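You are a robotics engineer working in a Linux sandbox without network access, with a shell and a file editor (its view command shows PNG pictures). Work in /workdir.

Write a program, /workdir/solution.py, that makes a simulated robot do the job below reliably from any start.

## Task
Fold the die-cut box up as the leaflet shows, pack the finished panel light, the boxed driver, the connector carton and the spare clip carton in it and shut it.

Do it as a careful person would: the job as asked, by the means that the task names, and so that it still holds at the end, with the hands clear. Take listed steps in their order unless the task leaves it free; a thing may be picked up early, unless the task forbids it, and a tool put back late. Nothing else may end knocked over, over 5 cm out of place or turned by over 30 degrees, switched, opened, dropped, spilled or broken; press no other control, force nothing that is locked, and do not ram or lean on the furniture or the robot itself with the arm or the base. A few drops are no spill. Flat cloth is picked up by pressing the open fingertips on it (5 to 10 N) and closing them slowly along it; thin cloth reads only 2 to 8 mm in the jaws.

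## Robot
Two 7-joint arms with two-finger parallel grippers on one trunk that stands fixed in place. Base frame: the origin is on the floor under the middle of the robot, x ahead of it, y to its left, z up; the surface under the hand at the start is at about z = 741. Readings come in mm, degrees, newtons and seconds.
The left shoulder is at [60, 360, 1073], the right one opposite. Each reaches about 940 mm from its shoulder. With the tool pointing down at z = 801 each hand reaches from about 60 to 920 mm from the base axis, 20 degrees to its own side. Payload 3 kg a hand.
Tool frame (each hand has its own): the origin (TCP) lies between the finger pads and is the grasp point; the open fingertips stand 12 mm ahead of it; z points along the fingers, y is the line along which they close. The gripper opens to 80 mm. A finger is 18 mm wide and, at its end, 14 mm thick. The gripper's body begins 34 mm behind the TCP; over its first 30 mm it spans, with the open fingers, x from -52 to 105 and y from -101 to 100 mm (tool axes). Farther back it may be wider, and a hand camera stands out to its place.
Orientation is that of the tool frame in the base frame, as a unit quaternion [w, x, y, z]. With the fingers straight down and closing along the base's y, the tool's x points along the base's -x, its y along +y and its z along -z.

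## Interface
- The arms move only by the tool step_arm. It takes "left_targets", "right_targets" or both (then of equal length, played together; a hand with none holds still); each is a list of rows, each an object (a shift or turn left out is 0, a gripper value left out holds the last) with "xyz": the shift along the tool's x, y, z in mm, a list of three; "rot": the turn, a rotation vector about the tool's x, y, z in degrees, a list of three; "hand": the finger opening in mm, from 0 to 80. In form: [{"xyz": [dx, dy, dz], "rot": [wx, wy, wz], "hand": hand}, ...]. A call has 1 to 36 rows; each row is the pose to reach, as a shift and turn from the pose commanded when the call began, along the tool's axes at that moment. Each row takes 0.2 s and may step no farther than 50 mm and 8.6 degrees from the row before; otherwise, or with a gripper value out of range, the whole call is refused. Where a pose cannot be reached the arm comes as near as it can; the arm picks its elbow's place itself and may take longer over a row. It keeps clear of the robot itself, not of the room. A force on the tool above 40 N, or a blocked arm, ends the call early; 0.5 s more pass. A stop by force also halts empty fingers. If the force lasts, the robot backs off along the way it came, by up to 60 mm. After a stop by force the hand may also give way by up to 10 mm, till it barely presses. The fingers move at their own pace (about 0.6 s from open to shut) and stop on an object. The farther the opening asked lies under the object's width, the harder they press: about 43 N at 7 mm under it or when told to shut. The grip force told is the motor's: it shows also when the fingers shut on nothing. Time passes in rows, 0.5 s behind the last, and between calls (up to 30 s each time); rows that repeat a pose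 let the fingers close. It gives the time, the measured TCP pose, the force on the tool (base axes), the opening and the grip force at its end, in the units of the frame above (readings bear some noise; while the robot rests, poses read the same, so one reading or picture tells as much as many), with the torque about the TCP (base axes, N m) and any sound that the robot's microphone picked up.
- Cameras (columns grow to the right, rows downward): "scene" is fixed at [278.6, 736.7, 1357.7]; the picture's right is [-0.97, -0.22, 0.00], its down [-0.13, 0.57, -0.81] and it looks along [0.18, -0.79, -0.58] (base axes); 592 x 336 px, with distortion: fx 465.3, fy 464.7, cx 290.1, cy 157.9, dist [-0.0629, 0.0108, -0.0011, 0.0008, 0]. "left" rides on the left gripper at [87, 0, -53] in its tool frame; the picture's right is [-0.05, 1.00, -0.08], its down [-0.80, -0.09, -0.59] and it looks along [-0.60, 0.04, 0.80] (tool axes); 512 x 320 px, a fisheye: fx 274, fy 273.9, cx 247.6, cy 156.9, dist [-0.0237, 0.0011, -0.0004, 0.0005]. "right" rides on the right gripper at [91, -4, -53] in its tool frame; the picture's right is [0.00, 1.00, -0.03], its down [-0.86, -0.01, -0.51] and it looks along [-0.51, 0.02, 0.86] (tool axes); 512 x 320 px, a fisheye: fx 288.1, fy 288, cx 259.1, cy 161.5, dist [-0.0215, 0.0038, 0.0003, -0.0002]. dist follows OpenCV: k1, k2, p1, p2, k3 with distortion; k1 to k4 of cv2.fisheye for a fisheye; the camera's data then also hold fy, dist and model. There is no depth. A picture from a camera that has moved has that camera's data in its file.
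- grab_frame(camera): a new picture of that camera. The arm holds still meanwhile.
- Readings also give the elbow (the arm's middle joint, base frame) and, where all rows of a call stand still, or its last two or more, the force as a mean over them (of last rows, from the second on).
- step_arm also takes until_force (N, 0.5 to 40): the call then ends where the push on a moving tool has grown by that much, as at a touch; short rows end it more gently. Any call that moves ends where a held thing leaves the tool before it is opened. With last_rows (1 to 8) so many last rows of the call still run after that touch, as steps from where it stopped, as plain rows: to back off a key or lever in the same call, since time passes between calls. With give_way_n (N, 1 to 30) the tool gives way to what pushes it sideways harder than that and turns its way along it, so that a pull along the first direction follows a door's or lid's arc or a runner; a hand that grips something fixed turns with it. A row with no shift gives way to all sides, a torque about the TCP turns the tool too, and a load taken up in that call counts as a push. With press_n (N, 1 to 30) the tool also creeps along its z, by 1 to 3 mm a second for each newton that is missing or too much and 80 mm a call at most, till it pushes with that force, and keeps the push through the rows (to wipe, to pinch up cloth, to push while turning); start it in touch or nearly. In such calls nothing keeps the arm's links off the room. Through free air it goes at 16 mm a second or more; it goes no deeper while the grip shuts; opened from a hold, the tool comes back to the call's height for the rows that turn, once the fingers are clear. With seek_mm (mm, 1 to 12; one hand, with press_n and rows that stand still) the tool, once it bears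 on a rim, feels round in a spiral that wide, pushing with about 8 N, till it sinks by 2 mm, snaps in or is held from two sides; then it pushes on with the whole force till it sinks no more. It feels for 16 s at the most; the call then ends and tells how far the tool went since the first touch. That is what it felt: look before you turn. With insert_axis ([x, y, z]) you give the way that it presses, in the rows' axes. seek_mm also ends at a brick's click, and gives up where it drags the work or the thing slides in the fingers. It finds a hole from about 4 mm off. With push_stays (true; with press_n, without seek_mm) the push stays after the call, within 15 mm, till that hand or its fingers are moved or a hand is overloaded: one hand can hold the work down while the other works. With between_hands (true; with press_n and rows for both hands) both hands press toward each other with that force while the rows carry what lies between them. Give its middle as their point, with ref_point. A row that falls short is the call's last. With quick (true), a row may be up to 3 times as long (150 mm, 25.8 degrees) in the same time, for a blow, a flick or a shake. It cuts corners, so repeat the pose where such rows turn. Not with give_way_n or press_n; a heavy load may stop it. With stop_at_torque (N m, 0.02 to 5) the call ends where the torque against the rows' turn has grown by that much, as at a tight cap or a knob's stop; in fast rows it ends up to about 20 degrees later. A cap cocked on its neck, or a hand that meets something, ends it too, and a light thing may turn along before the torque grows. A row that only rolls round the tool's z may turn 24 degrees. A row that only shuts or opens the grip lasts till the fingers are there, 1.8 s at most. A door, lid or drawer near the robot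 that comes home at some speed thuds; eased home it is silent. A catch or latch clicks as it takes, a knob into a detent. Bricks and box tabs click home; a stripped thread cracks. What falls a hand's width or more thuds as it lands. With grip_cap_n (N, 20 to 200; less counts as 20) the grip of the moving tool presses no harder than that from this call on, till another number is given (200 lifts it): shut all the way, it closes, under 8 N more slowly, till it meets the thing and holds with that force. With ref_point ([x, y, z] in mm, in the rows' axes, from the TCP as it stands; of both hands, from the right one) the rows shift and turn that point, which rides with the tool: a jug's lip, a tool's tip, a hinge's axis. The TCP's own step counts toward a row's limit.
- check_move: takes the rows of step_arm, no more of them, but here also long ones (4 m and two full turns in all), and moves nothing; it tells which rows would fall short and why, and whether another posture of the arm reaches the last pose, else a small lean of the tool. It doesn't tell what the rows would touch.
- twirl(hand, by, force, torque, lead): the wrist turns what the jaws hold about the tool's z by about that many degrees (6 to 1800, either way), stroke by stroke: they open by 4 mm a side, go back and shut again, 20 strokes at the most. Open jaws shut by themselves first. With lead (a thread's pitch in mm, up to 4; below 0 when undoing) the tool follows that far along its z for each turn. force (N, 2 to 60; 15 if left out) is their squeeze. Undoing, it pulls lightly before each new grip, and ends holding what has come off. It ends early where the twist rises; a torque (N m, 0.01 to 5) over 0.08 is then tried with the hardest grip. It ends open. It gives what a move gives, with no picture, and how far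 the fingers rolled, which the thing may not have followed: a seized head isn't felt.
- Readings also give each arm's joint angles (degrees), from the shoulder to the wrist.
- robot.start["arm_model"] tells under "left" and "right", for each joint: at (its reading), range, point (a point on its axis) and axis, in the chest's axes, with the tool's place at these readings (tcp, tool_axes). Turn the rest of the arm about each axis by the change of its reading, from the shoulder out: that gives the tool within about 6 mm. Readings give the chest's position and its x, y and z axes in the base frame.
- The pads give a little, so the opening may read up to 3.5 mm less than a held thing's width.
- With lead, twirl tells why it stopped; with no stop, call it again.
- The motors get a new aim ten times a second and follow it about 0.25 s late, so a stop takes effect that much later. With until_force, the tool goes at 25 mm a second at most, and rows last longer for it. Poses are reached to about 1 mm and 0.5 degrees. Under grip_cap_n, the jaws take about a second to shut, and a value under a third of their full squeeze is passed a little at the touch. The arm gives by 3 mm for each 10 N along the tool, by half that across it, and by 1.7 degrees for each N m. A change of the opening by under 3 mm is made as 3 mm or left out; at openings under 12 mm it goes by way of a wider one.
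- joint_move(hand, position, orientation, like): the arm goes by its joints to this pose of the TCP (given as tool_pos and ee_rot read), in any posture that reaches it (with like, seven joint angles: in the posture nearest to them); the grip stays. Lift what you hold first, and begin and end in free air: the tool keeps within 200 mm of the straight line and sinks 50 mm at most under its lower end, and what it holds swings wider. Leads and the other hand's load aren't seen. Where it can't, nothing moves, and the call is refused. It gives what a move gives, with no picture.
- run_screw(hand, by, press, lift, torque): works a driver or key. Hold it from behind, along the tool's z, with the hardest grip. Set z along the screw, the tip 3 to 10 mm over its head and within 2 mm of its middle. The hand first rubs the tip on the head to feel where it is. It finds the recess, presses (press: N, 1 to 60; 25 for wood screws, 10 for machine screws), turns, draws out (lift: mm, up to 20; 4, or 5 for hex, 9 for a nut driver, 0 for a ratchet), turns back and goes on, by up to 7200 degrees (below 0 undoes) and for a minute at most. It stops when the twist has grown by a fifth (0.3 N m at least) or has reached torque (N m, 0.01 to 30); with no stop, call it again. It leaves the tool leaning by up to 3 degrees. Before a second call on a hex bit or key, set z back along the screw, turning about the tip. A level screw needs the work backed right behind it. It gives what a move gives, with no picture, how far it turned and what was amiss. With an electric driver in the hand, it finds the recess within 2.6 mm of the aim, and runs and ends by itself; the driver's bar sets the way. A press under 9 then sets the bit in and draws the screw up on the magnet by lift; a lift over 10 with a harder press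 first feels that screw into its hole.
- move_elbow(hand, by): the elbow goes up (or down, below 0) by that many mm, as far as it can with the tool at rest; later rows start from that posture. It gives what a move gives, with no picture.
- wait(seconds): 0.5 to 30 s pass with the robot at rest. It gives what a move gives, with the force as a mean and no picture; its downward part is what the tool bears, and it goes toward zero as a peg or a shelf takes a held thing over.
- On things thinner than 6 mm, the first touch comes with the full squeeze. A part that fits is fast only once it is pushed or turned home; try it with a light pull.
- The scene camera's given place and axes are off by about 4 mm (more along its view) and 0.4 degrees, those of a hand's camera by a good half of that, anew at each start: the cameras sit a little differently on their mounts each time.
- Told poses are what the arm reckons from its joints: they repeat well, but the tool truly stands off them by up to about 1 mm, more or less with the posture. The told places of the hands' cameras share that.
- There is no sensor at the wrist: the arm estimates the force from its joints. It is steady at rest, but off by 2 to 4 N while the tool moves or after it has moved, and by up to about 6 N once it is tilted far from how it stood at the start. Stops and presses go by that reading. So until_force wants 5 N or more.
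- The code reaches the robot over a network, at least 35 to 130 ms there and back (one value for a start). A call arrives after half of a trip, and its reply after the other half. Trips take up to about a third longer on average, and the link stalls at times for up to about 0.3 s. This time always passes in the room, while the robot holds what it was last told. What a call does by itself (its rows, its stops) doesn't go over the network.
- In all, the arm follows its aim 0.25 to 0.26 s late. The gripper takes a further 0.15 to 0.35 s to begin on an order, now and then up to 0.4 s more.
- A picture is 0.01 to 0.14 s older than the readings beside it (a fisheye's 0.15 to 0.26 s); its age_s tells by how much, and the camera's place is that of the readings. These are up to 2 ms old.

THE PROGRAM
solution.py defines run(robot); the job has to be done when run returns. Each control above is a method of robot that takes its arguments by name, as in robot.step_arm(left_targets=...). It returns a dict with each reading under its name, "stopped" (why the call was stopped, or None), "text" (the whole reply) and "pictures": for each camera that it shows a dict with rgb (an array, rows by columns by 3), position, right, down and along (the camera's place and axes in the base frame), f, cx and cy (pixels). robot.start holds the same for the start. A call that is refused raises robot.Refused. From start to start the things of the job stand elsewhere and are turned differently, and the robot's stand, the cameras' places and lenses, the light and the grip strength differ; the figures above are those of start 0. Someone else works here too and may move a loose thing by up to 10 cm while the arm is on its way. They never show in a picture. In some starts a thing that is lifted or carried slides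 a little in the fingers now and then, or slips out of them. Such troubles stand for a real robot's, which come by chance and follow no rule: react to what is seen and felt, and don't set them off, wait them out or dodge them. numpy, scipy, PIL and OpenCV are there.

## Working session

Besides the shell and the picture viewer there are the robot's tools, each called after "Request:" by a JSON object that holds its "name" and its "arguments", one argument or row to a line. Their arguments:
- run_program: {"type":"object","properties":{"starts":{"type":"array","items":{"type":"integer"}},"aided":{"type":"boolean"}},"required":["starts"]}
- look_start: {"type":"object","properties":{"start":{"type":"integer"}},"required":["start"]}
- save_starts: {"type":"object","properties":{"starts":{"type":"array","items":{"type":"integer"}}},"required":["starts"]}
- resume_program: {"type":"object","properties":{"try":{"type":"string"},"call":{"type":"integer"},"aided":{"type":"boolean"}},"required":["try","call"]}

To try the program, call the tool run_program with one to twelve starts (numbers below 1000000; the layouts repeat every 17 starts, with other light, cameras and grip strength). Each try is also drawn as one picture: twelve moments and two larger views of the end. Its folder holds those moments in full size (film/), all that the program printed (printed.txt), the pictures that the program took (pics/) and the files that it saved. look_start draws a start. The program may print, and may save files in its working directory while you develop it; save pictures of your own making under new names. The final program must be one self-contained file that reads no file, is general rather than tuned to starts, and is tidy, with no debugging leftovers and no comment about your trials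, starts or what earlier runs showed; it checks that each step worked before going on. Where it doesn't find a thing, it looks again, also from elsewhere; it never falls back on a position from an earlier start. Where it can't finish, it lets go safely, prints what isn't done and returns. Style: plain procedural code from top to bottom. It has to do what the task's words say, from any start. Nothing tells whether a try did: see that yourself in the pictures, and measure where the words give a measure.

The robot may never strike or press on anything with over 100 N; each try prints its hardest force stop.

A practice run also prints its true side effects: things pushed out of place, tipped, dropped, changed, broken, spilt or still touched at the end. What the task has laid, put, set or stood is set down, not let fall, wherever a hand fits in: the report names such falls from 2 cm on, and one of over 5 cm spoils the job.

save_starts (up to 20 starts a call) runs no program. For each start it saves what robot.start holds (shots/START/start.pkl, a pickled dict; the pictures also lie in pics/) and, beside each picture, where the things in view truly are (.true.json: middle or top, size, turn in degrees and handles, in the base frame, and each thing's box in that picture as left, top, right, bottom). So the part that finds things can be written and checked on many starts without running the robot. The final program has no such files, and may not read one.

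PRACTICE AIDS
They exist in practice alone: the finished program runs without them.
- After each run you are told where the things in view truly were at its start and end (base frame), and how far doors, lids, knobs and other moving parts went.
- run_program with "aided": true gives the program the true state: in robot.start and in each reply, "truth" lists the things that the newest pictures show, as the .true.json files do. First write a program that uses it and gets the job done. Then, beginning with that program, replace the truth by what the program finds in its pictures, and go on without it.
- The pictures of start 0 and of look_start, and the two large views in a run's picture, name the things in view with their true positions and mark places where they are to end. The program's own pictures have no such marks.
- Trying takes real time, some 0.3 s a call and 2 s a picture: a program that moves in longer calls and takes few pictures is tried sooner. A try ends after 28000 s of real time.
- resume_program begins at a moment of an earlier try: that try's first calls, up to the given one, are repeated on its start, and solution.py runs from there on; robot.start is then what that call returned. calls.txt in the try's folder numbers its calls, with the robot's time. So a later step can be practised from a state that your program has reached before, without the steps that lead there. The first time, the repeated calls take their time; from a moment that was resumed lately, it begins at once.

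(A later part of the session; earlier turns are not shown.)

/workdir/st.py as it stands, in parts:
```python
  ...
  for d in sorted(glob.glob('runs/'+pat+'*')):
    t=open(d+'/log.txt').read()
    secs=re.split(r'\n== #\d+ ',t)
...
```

```bash
cd /workdir && ls runs/096_start104/pics | grep png | tr '\n' ' '; echo; ls runs/096_start106/pics | grep png | tail -22 | tr '\n' ' '; python3 - <<'EOF'
import cv2,glob,numpy as np
ims=[]
for r in ('096_start104','096_start106'):
    fs=sorted(glob.glob(f'runs/{r}/pics/*_right.png'))[-6:]
    for f in fs:
        im=cv2.imread(f);cv2.putText(im,f.split('/')[1][-3:]+' '+f.split('/')[-1],(5,20),0,0.6,(0,255,255),2);ims.append(im)
cv2.imwrite('v/a.png',np.vstack([np.hstack(ims[k:k+3]) for k in range(0,12,3)]))
EOF
```

```text
000_left.png 000_right.png 000_scene.png 004_left.png 007_right.png 011_left.png 014_right.png 019_left.png 021_right.png 037_right.png 054_right.png 073_left.png 075_right.png 098_left.png 100_right.png 103_left.png 106_left.png 110_left.png 113_right.png 117_right.png 120_right.png 141_left.png 155_left.png 166_left.png 169_right.png 189_right.png 201_right.png 215_right.png 226_left.png 228_right.png 241_left.png 243_right.png 263_left.png 278_left.png 286_left.png 288_right.png 308_right.png 322_right.png 331_left.png 333_right.png 350_left.png 362_left.png 394_left.png 396_right.png 407_left.png 409_right.png 422_left.png 424_right.png 444_left.png 452_left.png 462_left.png 464_right.png 483_right.png 497_right.png 505_right.png 516_left.png 518_right.png 531_left.png 533_right.png 546_right.png 564_left.png 567_left.png 592_left.png 602_left.png 611_left.png 613_right.png 616_right.png 626_right.png 629_right.png 632_right.png 
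558_right.png 566_right.png 576_left.png 578_right.png 591_left.png 593_right.png 606_right.png 623_left.png 626_left.png 651_left.png 663_left.png 674_left.png 682_left.png 684_right.png 687_right.png 695_right.png 703_left.png 720_right.png 727_left.png 731_right.png 734_right.png 737_right.png 
```

View /workdir/v/a.png

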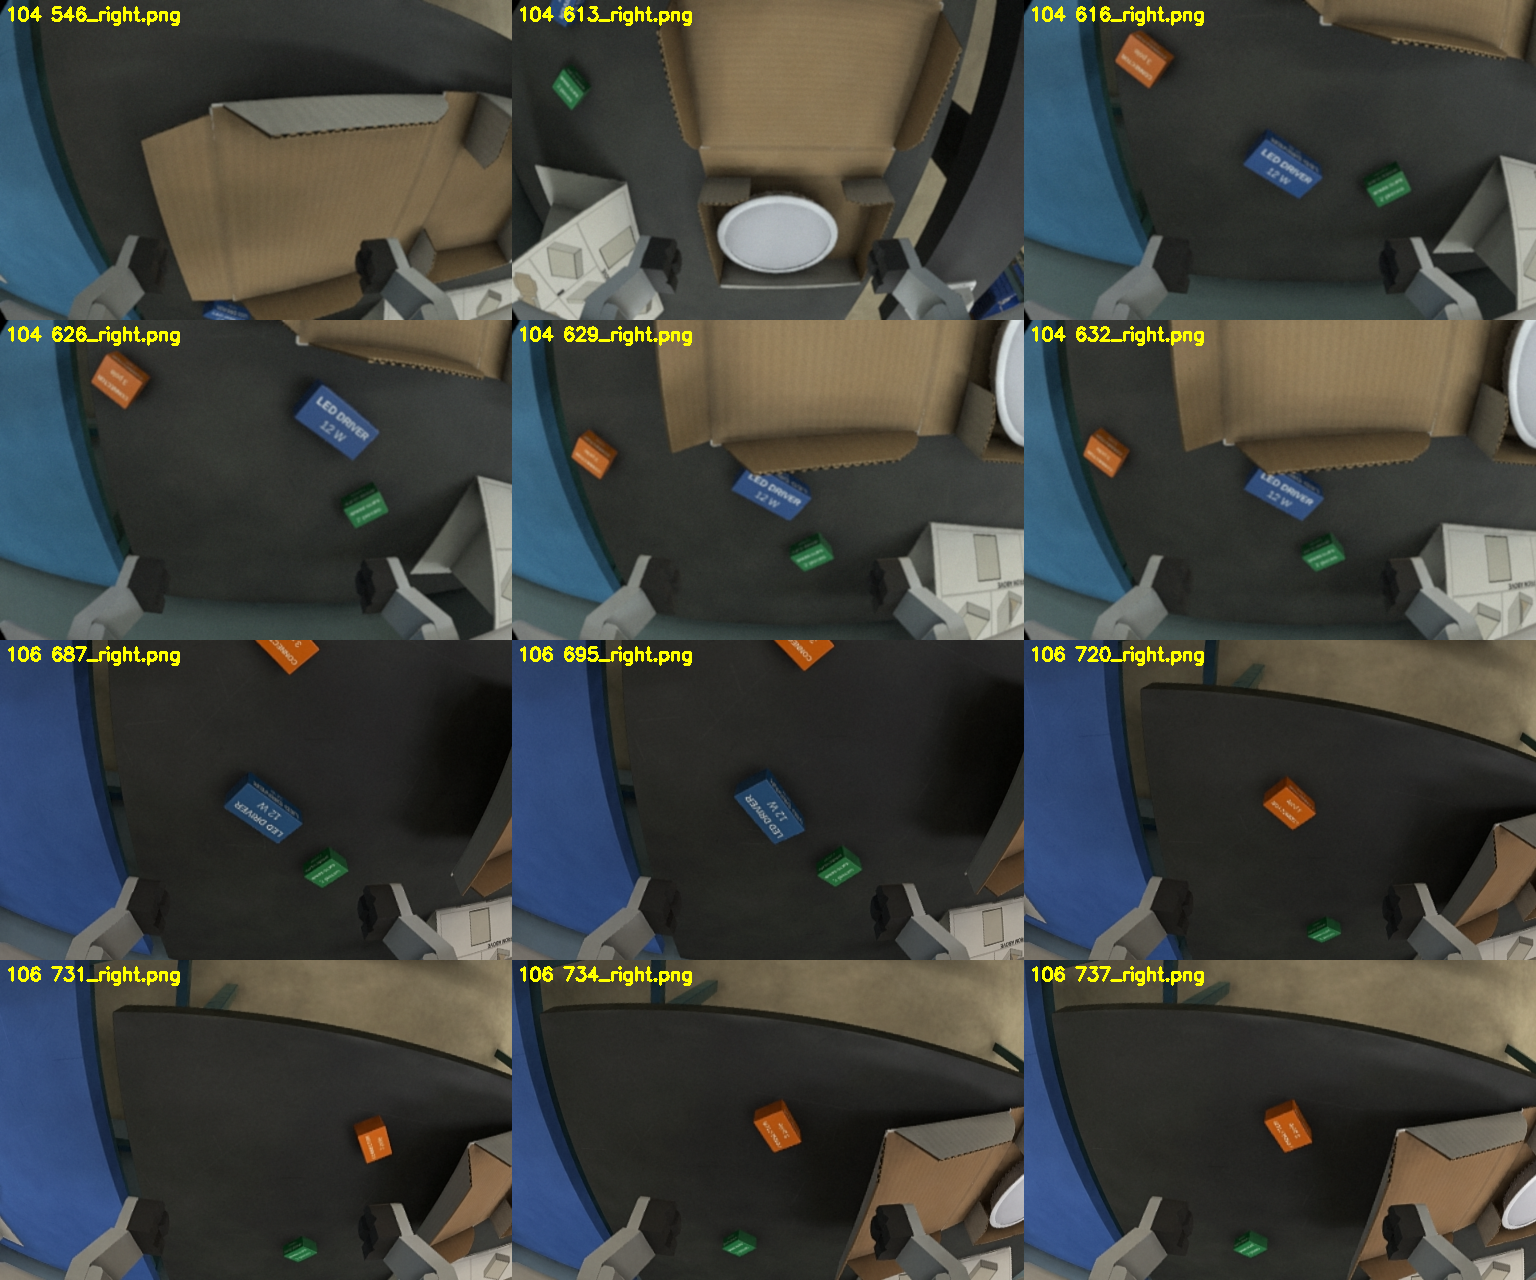

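```bash
cd /workdir && for f in runs/0[89]*/log.txt; do grep -H -E "held thing|thud" $f | sed 's#runs/##; s#/log.txt##' | cut -c1-170; done | head -60; echo; grep -l "pack_carton" runs/0[89]*/log.txt | wc -l
```

```text
082_start17: #403 roll_fron l [-0.1 87.7 44.5] e[-0 -0 2] F[-0 -1 1] w22.9/5.4 o[-1 1 1] STOP in row 20 (left hand): the held thing left the tool; the commanded pose is n
082_start17: #648 lower_car r [-97.2 -408.5 135.2] e[-11 -446 37] F[-1 0 2] w11.2/0.0 o[-1 -1 1] STOP in row 7 (right hand): the held thing left the tool; the commanded p
082_start17: #648 TEXT heard: thud
082_start22: #349 lock_fron l [-0.1 87.6 29.9] e[-0 -1 2] F[0 -1 1] w31.2/2.8 o[-1 1 -0] STOP in row 3 (left hand): the held thing left the tool; the commanded pose is no
082_start22: #614 lower_car r [-79.3 -432.0 134.4] e[7 -444 36] F[-1 -0 -2] w5.2/0.0 o[-2 -0 0] STOP in row 6 (right hand): the held thing left the tool; the commanded po
082_start22: #614 TEXT heard: thud
082_start26: #374 lock_fron l [-0.3 86.2 29.9] e[-0 -3 2] F[1 0 1] w30.1/2.5 o[-1 2 -2] STOP in row 3 (left hand): the held thing left the tool; the commanded pose is now
082_start26: #375 lock_fron l [0.5 89.3 29.5] e[0 0 2] F[1 1 1] w30.0/2.9 o[-1 2 -2] STOP in row 2 (left hand): the held thing left the tool; the commanded pose is now th
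082_start27: #362 lock_fron l [0.8 87.3 30.7] e[1 -2 3] F[0 -3 0] w30.4/3.3 o[1 0 2] STOP in row 3 (left hand): the held thing left the tool; the commanded pose is now th
082_start27: #363 lock_fron l [0.8 88.4 30.1] e[1 -1 2] F[0 -0 0] w30.3/2.4 o[1 0 2] STOP in row 2 (left hand): the held thing left the tool; the commanded pose is now th
082_start27: #364 lock_fron l [0.8 88.4 29.9] e[1 -1 2] F[0 -0 0] w30.2/2.1 o[1 0 2] STOP in row 1 (left hand): the held thing left the tool; the commanded pose is now th
082_start27: #365 lock_fron l [0.7 88.8 29.9] e[1 -0 2] F[-0 -1 1] w30.2/2.6 o[1 0 2] STOP in row 1 (left hand): the held thing left the tool; the commanded pose is now t
082_start27: #366 lock_fron l [0.7 88.8 29.9] e[1 -0 2] F[0 -1 -0] w30.2/2.9 o[1 0 2] STOP in row 1 (left hand): the held thing left the tool; the commanded pose is now t
082_start27: #367 lock_fron l [0.6 88.9 29.9] e[1 -0 2] F[1 -1 0] w30.2/2.4 o[1 0 2] STOP in row 1 (left hand): the held thing left the tool; the commanded pose is now th
082_start29: #350 roll_fron l [0.9 88.0 46.4] e[1 -0 4] F[-0 0 -0] w22.4/3.4 o[-0 0 -1] STOP in row 20 (left hand): the held thing left the tool; the commanded pose is no
082_start33: #35 set_aside r [256.1 -360.2 39.2] e[0 -1 1] F[0 -0 -0] w33.2/0.0 o[-1 -0 1] STOP in row 7 (right hand): the held thing left the tool; the commanded pose is
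082_start33: #348 lock_fron l [0.8 86.4 30.9] e[1 -3 3] F[0 -1 0] w30.4/2.2 o[1 2 -0] STOP in row 3 (left hand): the held thing left the tool; the commanded pose is now t
082_start33: #349 lock_fron l [0.9 88.1 30.5] e[1 -1 2] F[-0 -0 2] w30.2/2.7 o[1 2 -0] STOP in row 2 (left hand): the held thing left the tool; the commanded pose is now 
086_start35: #352 roll_fron l [0.9 88.6 45.5] e[1 0 3] F[-0 -1 -0] w22.0/4.1 o[1 1 0] STOP in row 20 (left hand): the held thing left the tool; the commanded pose is now 
086_start38: #46 take_cart r [100.1 -416.5 78.4] e[-1 -0 -57] F[1 1 -1] w19.1/0.0 o[1 1 -1] STOP in row 5 (right hand): the held thing left the tool; the commanded pose i
086_start38: #56 set_aside r [144.5 -503.0 79.6] e[0 -1 42] F[-0 1 -0] w22.8/0.1 o[-0 1 -1] STOP in row 8 (right hand): the held thing left the tool; the commanded pose i
086_start38: #56 TEXT heard: thud
086_start38: #406 roll_fron l [0.9 87.1 42.9] e[1 -1 1] F[0 -2 2] w31.0/4.6 o[-0 0 1] STOP in row 20 (left hand): the held thing left the tool; the commanded pose is now 
086_start41: #59 set_aside r [109.6 -496.2 135.0] e[31 17 97] F[0 0 -0] w5.8/0.2 o[0 0 0] STOP in row 5 (right hand): the held thing left the tool; the commanded pose is 
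086_start41: #59 TEXT heard: thud
086_start41: #358 lock_fron l [1.0 87.9 29.2] e[1 -1 1] F[0 -3 0] w30.1/3.0 o[1 0 0] STOP in row 3 (left hand): the held thing left the tool; the commanded pose is now th
086_start42: #360 lock_fron l [-0.4 86.9 30.1] e[-0 -2 2] F[0 1 0] w30.1/3.0 o[1 0 2] STOP in row 3 (left hand): the held thing left the tool; the commanded pose is now t
086_start42: #379 stand_asi l [0.3 155.1 204.6] e[-0 0 -0] F[2 1 -4] w39.6/0.1 o[1 -0 2] STOP in row 3 (left hand): the held thing left the tool; the commanded pose is no
086_start42: #379 TEXT heard: thud
086_start47: #333 roll_fron l [1.0 85.6 46.7] e[1 -3 5] F[1 1 3] w23.0/4.8 o[1 -0 0] STOP in row 20 (left hand): the held thing left the tool; the commanded pose is now t
086_start48: #357 roll_fron l [1.0 86.4 46.4] e[1 -2 4] F[-0 -2 2] w24.1/4.4 o[1 -1 -1] STOP in row 19 (left hand): the held thing left the tool; the commanded pose is no
086_start48: #360 lock_fron l [1.0 89.1 28.8] e[1 0 1] F[0 -2 1] w29.6/1.9 o[2 -2 -1] STOP in row 3 (left hand): the held thing left the tool; the commanded pose is now t
086_start49: #34 take_cart r [-82.8 -477.1 93.2] e[-0 1 -42] F[-0 -0 -1] w30.2/0.0 o[0 -0 0] STOP in row 6 (right hand): the held thing left the tool; the commanded pose 
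086_start49: #372 lock_fron l [-0.7 87.2 30.4] e[-1 -2 2] F[0 -1 3] w30.2/3.2 o[-1 -1 -2] STOP in row 3 (left hand): the held thing left the tool; the commanded pose is n
086_start53: #330 lock_fron l [0.1 88.2 31.0] e[0 -1 3] F[1 -0 -1] w29.6/2.9 o[0 2 1] STOP in row 3 (left hand): the held thing left the tool; the commanded pose is now t
086_start56: #363 lock_fron l [0.1 86.8 29.9] e[0 -2 2] F[2 1 0] w29.5/2.6 o[1 -0 -1] STOP in row 3 (left hand): the held thing left the tool; the commanded pose is now t
087_start42: #360 <module> l [0.1 86.5 30.6] e[0 -2 3] F[2 2 -0] w30.1/3.0 o[1 0 2] STOP in row 3 (left hand): the held thing left the tool; the commanded pose is now the
093_start57: #363 roll_fron l [0.6 87.0 46.2] e[1 -1 4] F[-1 0 2] w21.7/7.3 o[-1 0 -3] STOP in row 20 (left hand): the held thing left the tool; the commanded pose is now
093_start59: #602 carry r [225.7 -429.1 80.5] e[0 -0 -54] F[1 1 -0] w0.0/15.0 o[-1 -1 -0] STOP in row 5 (right hand): the held thing left the tool; the commanded pose is 
093_start60: #347 roll_fron l [0.3 86.8 46.0] e[0 -1 4] F[1 1 2] w22.5/3.8 o[-0 -0 -1] STOP in row 20 (left hand): the held thing left the tool; the commanded pose is now
093_start60: #611 carry r [11.3 -403.7 134.0] e[98 -416 36] F[0 1 -1] w21.5/0.1 o[2 2 -0] STOP in row 11 (right hand): the held thing left the tool; the commanded pose is
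093_start60: #611 TEXT heard: thud
093_start63: #338 roll_fron l [0.3 86.8 46.8] e[0 -1 5] F[-1 0 1] w22.3/4.7 o[-0 -0 -1] STOP in row 20 (left hand): the held thing left the tool; the commanded pose is no
093_start67: #334 roll_fron l [0.7 87.4 49.4] e[1 -1 7] F[-1 -1 3] w22.6/3.2 o[-0 -0 0] STOP in row 20 (left hand): the held thing left the tool; the commanded pose is no
093_start67: #335 roll_fron l [0.9 87.3 44.4] e[1 -1 2] F[-1 -1 1] w22.6/3.7 o[0 -0 0] STOP in row 1 (left hand): the held thing left the tool; the commanded pose is now 
094_start69: #364 roll_fron l [0.9 85.9 45.8] e[1 -2 4] F[-0 -1 1] w21.8/5.4 o[1 -2 0] STOP in row 20 (left hand): the held thing left the tool; the commanded pose is now
094_start69: #365 roll_fron l [1.0 86.7 45.5] e[1 -1 3] F[-1 -1 2] w21.8/4.5 o[1 -2 0] STOP in row 1 (left hand): the held thing left the tool; the commanded pose is now 
094_start70: #318 roll_fron l [1.9 87.8 46.9] e[2 -0 5] F[-1 -1 5] w23.4/2.4 o[-1 3 0] STOP in row 20 (left hand): the held thing left the tool; the commanded pose is now
094_start83: #352 roll_fron l [0.2 86.3 45.7] e[0 -2 4] F[1 0 -0] w21.8/4.9 o[-0 2 1] STOP in row 20 (left hand): the held thing left the tool; the commanded pose is now 
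094_start83: #353 roll_fron l [0.1 86.8 45.7] e[0 -1 4] F[1 -0 -0] w21.8/4.3 o[-0 2 1] STOP in row 1 (left hand): the held thing left the tool; the commanded pose is now 

39
```

```bash
cd /workdir; for r in 093_start60:611 082_start17:648 082_start22:614; do echo "== $r"; grep -A26 "#${r#*:} TEXT" runs/${r%:*}/log.txt | cut -d'|' -f1 | cut -c1-130; grep -E "^(DONE|FAIL)" runs/${r%:*}/log.txt | cut -c1-150; done
```

```text
== 093_start60:611
 #611 TEXT heard: thud
 #612 spot_cart r [21.6 -613.9 180.2] e[0 -0 0] F[-0 1 -1] w80.0/0.0 o[1 1 1]  
FIND spare cli [616 -437] 156 h20 s0.96 err[-1.4 -1.2 0]
 #615 spot_cart r [-46.0 -439.2 178.9] e[0 0 -1] F[-0 1 0] w80.0/0.0 o[1 2 1]  
FIND spare cli [616 -436] -24 h20 s1.07 err[-1.3 0.3 -0]
== #617 set_aside spare clip carton t=1236 real=1781
 #618 spot_cart r [-45.7 -438.9 180.5] e[0 -1 0] F[-0 0 -1] w80.0/0.0 o[1 2 1]  
FIND spare cli [616 -436] 156 h20 s1.08 err[-1.3 0.4 -0]
 #621 take_cart r [26.4 -439.6 150.6] e[0 1 1] F[-0 0 -0] w63.0/0.2 o[0 1 2]  
 #622 take_cart r [25.8 -439.2 49.9] e[-0 1 -0] F[1 -0 -1] w63.0/0.0 o[1 1 3]  
 #623 take_cart r [26.2 -440.7 19.9] e[0 -1 -0] F[0 1 -0] w63.0/0.1 o[0 1 2]  
 #624 take_cart r [26.4 -440.0 20.1] e[0 0 0] F[-1 0 -0] w41.0/18.0 o[0 0 2]  
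 #625 carry r [26.4 -440.1 134.6] e[0 0 -0] F[-0 1 -2] w41.0/18.7 o[-0 -0 3]  
 #626 carry r [28.9 -489.2 37.9] e[-0 -0 -0] F[0 -0 -1] w41.0/17.6 o[1 2 1]  
 #627 set_aside r [28.6 -489.1 20.0] e[-0 -0 8] F[-1 -0 -0] w41.0/17.7 o[1 2 1] touch 
 #628 set_aside r [28.6 -489.1 20.0] e[0 0 0] F[-1 -0 -0] w62.0/0.0 o[1 2 1]  
 #629 set_aside r [29.0 -488.3 119.5] e[0 0 -1] F[-1 1 -2] w62.0/0.1 o[0 2 1]  
 #630 spot_cart r [-42.5 -486.6 180.4] e[1 -0 0] F[-1 -0 -1] w80.0/0.1 o[0 2 1]  
FIND spare cli [618 -484] 156 h20 s1.07 err[-0.9 -0.2 0]
 #633 take_cart r [26.4 -488.0 149.1] e[-1 1 -1] F[-1 0 -1] w54.0/0.0 o[0 1 1]  
 #634 take_cart r [27.7 -489.5 50.6] e[1 -1 1] F[-1 1 -2] w54.0/0.0 o[1 1 0]  
 #635 take_cart r [26.3 -488.9 19.9] e[-1 -0 -0] F[-1 0 -0] w54.0/0.1 o[1 2 0]  
 #636 take_cart r [26.4 -488.8 19.8] e[-1 -0 -0] F[-1 0 -0] w33.0/18.6 o[1 2 0]  
 #637 carry r [26.7 -488.5 135.4] e[-0 0 0] F[-0 1 -0] w33.0/18.8 o[1 1 1]  
LOOK #639 l 0.83 [576 3 749 2.0] err[2.5 -0.8 0.1 0.6] fro=90 led=80 inn=99 bac=14 lid=-2 fla=57 fs=89 fw=88 ffe=90 nw=89 
 #640 carry r [-85.9 12.1 96.9] e[1 0 -1] F[-1 0 -1] w33.0/18.2 o[1 1 0]  
 #641 lower_car r [-86.6 12.1 87.6] e[-0 0 -0] F[-0 0 -1] w33.0/18.6 o[1 2 -0]  
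DONE
== 082_start17:648
 #648 TEXT heard: thud
 #649 lower_car r [-86.5 37.6 98.0] e[-0 -0 0] F[0 -0 -0] w0.0/1.8 o[1 -2 0]  
 #650 lower_car r [-86.5 38.6 88.1] e[0 1 0] F[-1 0 1] w0.0/1.7 o[0 -2 1]  
 #651 lower_car r [-86.0 38.1 34.1] e[0 0 0] F[-1 0 -1] w0.0/2.6 o[0 -2 1]  
 #652 lower_car r [-86.1 38.9 23.1] e[0 1 4] F[-1 1 1] w0.0/2.0 o[0 -2 1] touch 
 #653 spot_cart r [-182.6 -532.8 180.5] e[-1 -0 0] F[-0 2 0] w80.1/0.1 o[1 -2 -0]  
 #654 set_elbow r [-182.3 -532.7 180.3] e[0 0 -0] F[-1 1 2] w80.1/0.0 o[1 -1 -0]  
FIND connector [385 -454] 47 h20 s1.10 err[-0.4 -0.9 -0]
 #657 spot_cart r [-145.8 -464.6 180.3] e[-1 1 0] F[-2 1 2] w80.1/0.0 o[1 -1 0]  
 #658 set_elbow r [-145.6 -464.7 179.9] e[0 -0 -0] F[0 1 -2] w80.1/0.0 o[0 -3 -0]  
FIND connector [385 -454] 47 h20 s1.10 err[-0.1 -0.8 -0]
 #661 take_cart r [-101.5 -455.8 149.5] e[-0 -0 -0] F[-0 -0 1] w49.9/0.0 o[1 -1 0]  
 #662 take_cart r [-100.7 -455.1 50.7] e[0 0 1] F[-2 0 1] w49.9/0.0 o[0 -1 0]  
 #663 take_cart r [-100.7 -455.1 19.8] e[0 0 -0] F[0 1 -0] w49.9/0.1 o[-1 -1 -1]  
 #664 take_cart r [-100.8 -455.1 20.0] e[0 0 0] F[0 1 -0] w29.1/18.4 o[-1 -1 -0]  
 #665 take_cart r [-101.1 -455.3 135.1] e[0 -0 0] F[-2 1 -0] w29.1/18.1 o[1 -1 -1]  
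LOOK #667 l 0.85 [480 3 750 0.7] err[2.1 -1.1 -0.5 0.1] fro=90 led=80 inn=99 bac=14 lid=-2 fla=57 fw=89 ffe=90 nw=89 nfe=90 
 #668 lower_car r [-83.3 38.2 97.6] e[3 0 -0] F[-1 1 -0] w28.9/17.9 o[0 -1 -1]  
 #669 lower_car r [-86.6 38.0 87.8] e[-0 -0 -0] F[-1 2 0] w28.9/18.5 o[0 -2 -1]  
 #670 lower_car r [-86.3 38.3 33.9] e[0 0 -0] F[-1 -1 2] w28.9/17.5 o[0 -2 -1]  
 #671 lower_car r [-86.2 38.3 25.9] e[0 0 7] F[-2 -0 1] w28.9/18.0 o[0 -2 -1] touch 
 #672 lower_car r [-86.2 38.3 25.9] e[0 0 0] F[-2 -0 1] w33.8/0.1 o[0 -2 -1]  
 #673 lower_car r [-86.1 37.9 95.1] e[0 -0 0] F[1 1 -0] w33.8/0.0 o[-1 -2 -0]  
 #674 nudge r [-86.8 2.2 74.9] e[-0 0 -0] F[-1 1 -0] w9.6/0.0 o[1 -2 -3]  
 #675 nudge r [-86.7 2.0 74.8] e[-0 -0 -0] F[-1 2 -0] w0.0/22.7 o[1 -2 -3]  
 #676 nudge r [-86.9 1.8 25.4] e[-0 -0 -1] F[-0 0 0] w0.0/22.8 o[1 -2 -2]  
 #677 nudge r [-86.8 28.9 25.9] e[-0 -0 -0] F[-1 1 -1] w0.0/22.9 o[1 -2 -3]  
DONE
== 082_start22:614
 #614 TEXT heard: thud
 #615 lower_car r [-86.8 12.0 98.7] e[-0 -0 1] F[-1 -0 -2] w0.0/9.7 o[-1 -1 0]  
 #616 lower_car r [-85.8 12.2 87.7] e[1 0 -0] F[-2 2 0] w0.0/9.8 o[-1 -1 -0]  
 #617 lower_car r [-85.9 12.4 33.4] e[1 0 -1] F[-1 2 -1] w0.0/9.2 o[-1 -1 -0]  
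 #618 lower_car r [-86.1 13.0 22.4] e[0 1 3] F[-1 -0 -0] w0.0/9.7 o[-1 -1 -0] touch 
 #619 spot_cart r [-161.7 -534.3 179.5] e[-1 -1 -0] F[-1 1 -2] w79.6/0.1 o[-1 0 1]  
 #620 set_elbow r [-161.7 -534.2 179.5] e[-0 0 0] F[-1 1 -1] w79.6/0.1 o[-1 0 0]  
FIND spare cli [463 -477] 175 h20 s1.00 err[-0.4 0.8 -0]
 #623 spot_cart r [-157.5 -470.2 179.8] e[-1 -0 -0] F[-2 1 -1] w79.6/0.0 o[-1 -0 1]  
FIND spare cli [463 -477] 173 h20 s1.03 err[0.1 0.6 -2]
 #626 take_cart r [-83.7 -469.0 150.2] e[1 1 0] F[-2 1 0] w53.7/0.1 o[-0 -0 -0]  
 #627 take_cart r [-84.2 -469.4 49.4] e[0 0 -1] F[-2 2 1] w53.7/0.0 o[-1 0 -0]  
 #628 take_cart r [-84.5 -470.1 20.4] e[-0 -0 0] F[-0 2 1] w53.7/0.0 o[-0 -1 0]  
 #629 take_cart r [-84.3 -469.9 20.4] e[-0 -0 0] F[-2 0 -1] w33.0/18.2 o[-0 -1 0]  
 #630 take_cart r [-84.9 -470.1 135.5] e[-1 -0 0] F[-0 1 -2] w33.0/18.2 o[-1 -1 0]  
LOOK #632 l 0.83 [548 -8 732 -0.2] err[1.3 0.1 0.4 -0.1] fro=90 led=80 inn=99 lid=-2 fla=57 fs=89 fw=89 ffe=90 nw=90 nfe=90 
 #633 lower_car r [-85.6 11.4 97.9] e[1 -1 -0] F[-1 -0 -1] w32.9/17.9 o[-1 -1 1]  
 #634 lower_car r [-87.2 12.7 88.5] e[-1 1 0] F[-1 0 -1] w32.9/17.6 o[-1 -1 1]  
 #635 lower_car r [-87.4 12.8 36.9] e[-1 1 3] F[-0 1 0] w32.9/18.2 o[-1 -1 1] touch 
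 #636 lower_car r [-87.4 11.7 36.8] e[0 -1 -0] F[0 1 -1] w37.9/0.1 o[-1 -1 1]  
 #637 lower_car r [-87.4 12.2 94.7] e[0 -1 -0] F[-1 1 -4] w37.9/0.1 o[-1 -1 1]  
== #637 shut_lid t=1237 real=1809
 #638 stand_asi r [-86.9 -135.5 126.0] e[0 -0 1] F[-2 1 -1] w37.9/0.1 o[-0 -1 1]  
 #639 set_elbow r [-87.0 -135.9 126.0] e[-0 -0 0] F[-1 1 -2] w37.9/0.1 o[-1 -1 1]  
 #640 stand_asi r [-87.7 -155.0 205.4] e[-0 0 0] F[-1 2 -2] w37.9/0.0 o[-1 -1 0]  
 #641 stand_asi r [31.0 -399.7 234.0] e[1 0 -1] F[-1 1 -1] w80.0/0.0 o[-2 -1 1]  
LOOK #645 lr 0.77 [548 -8 732 -0.1] err[1.4 0.0 0.4 -0.1] fro=90 led=80 inn=99 bac=14(13) lid=-2 fla=57(56) fw=89 ffe=90 nw=90 nfe
DONE
```

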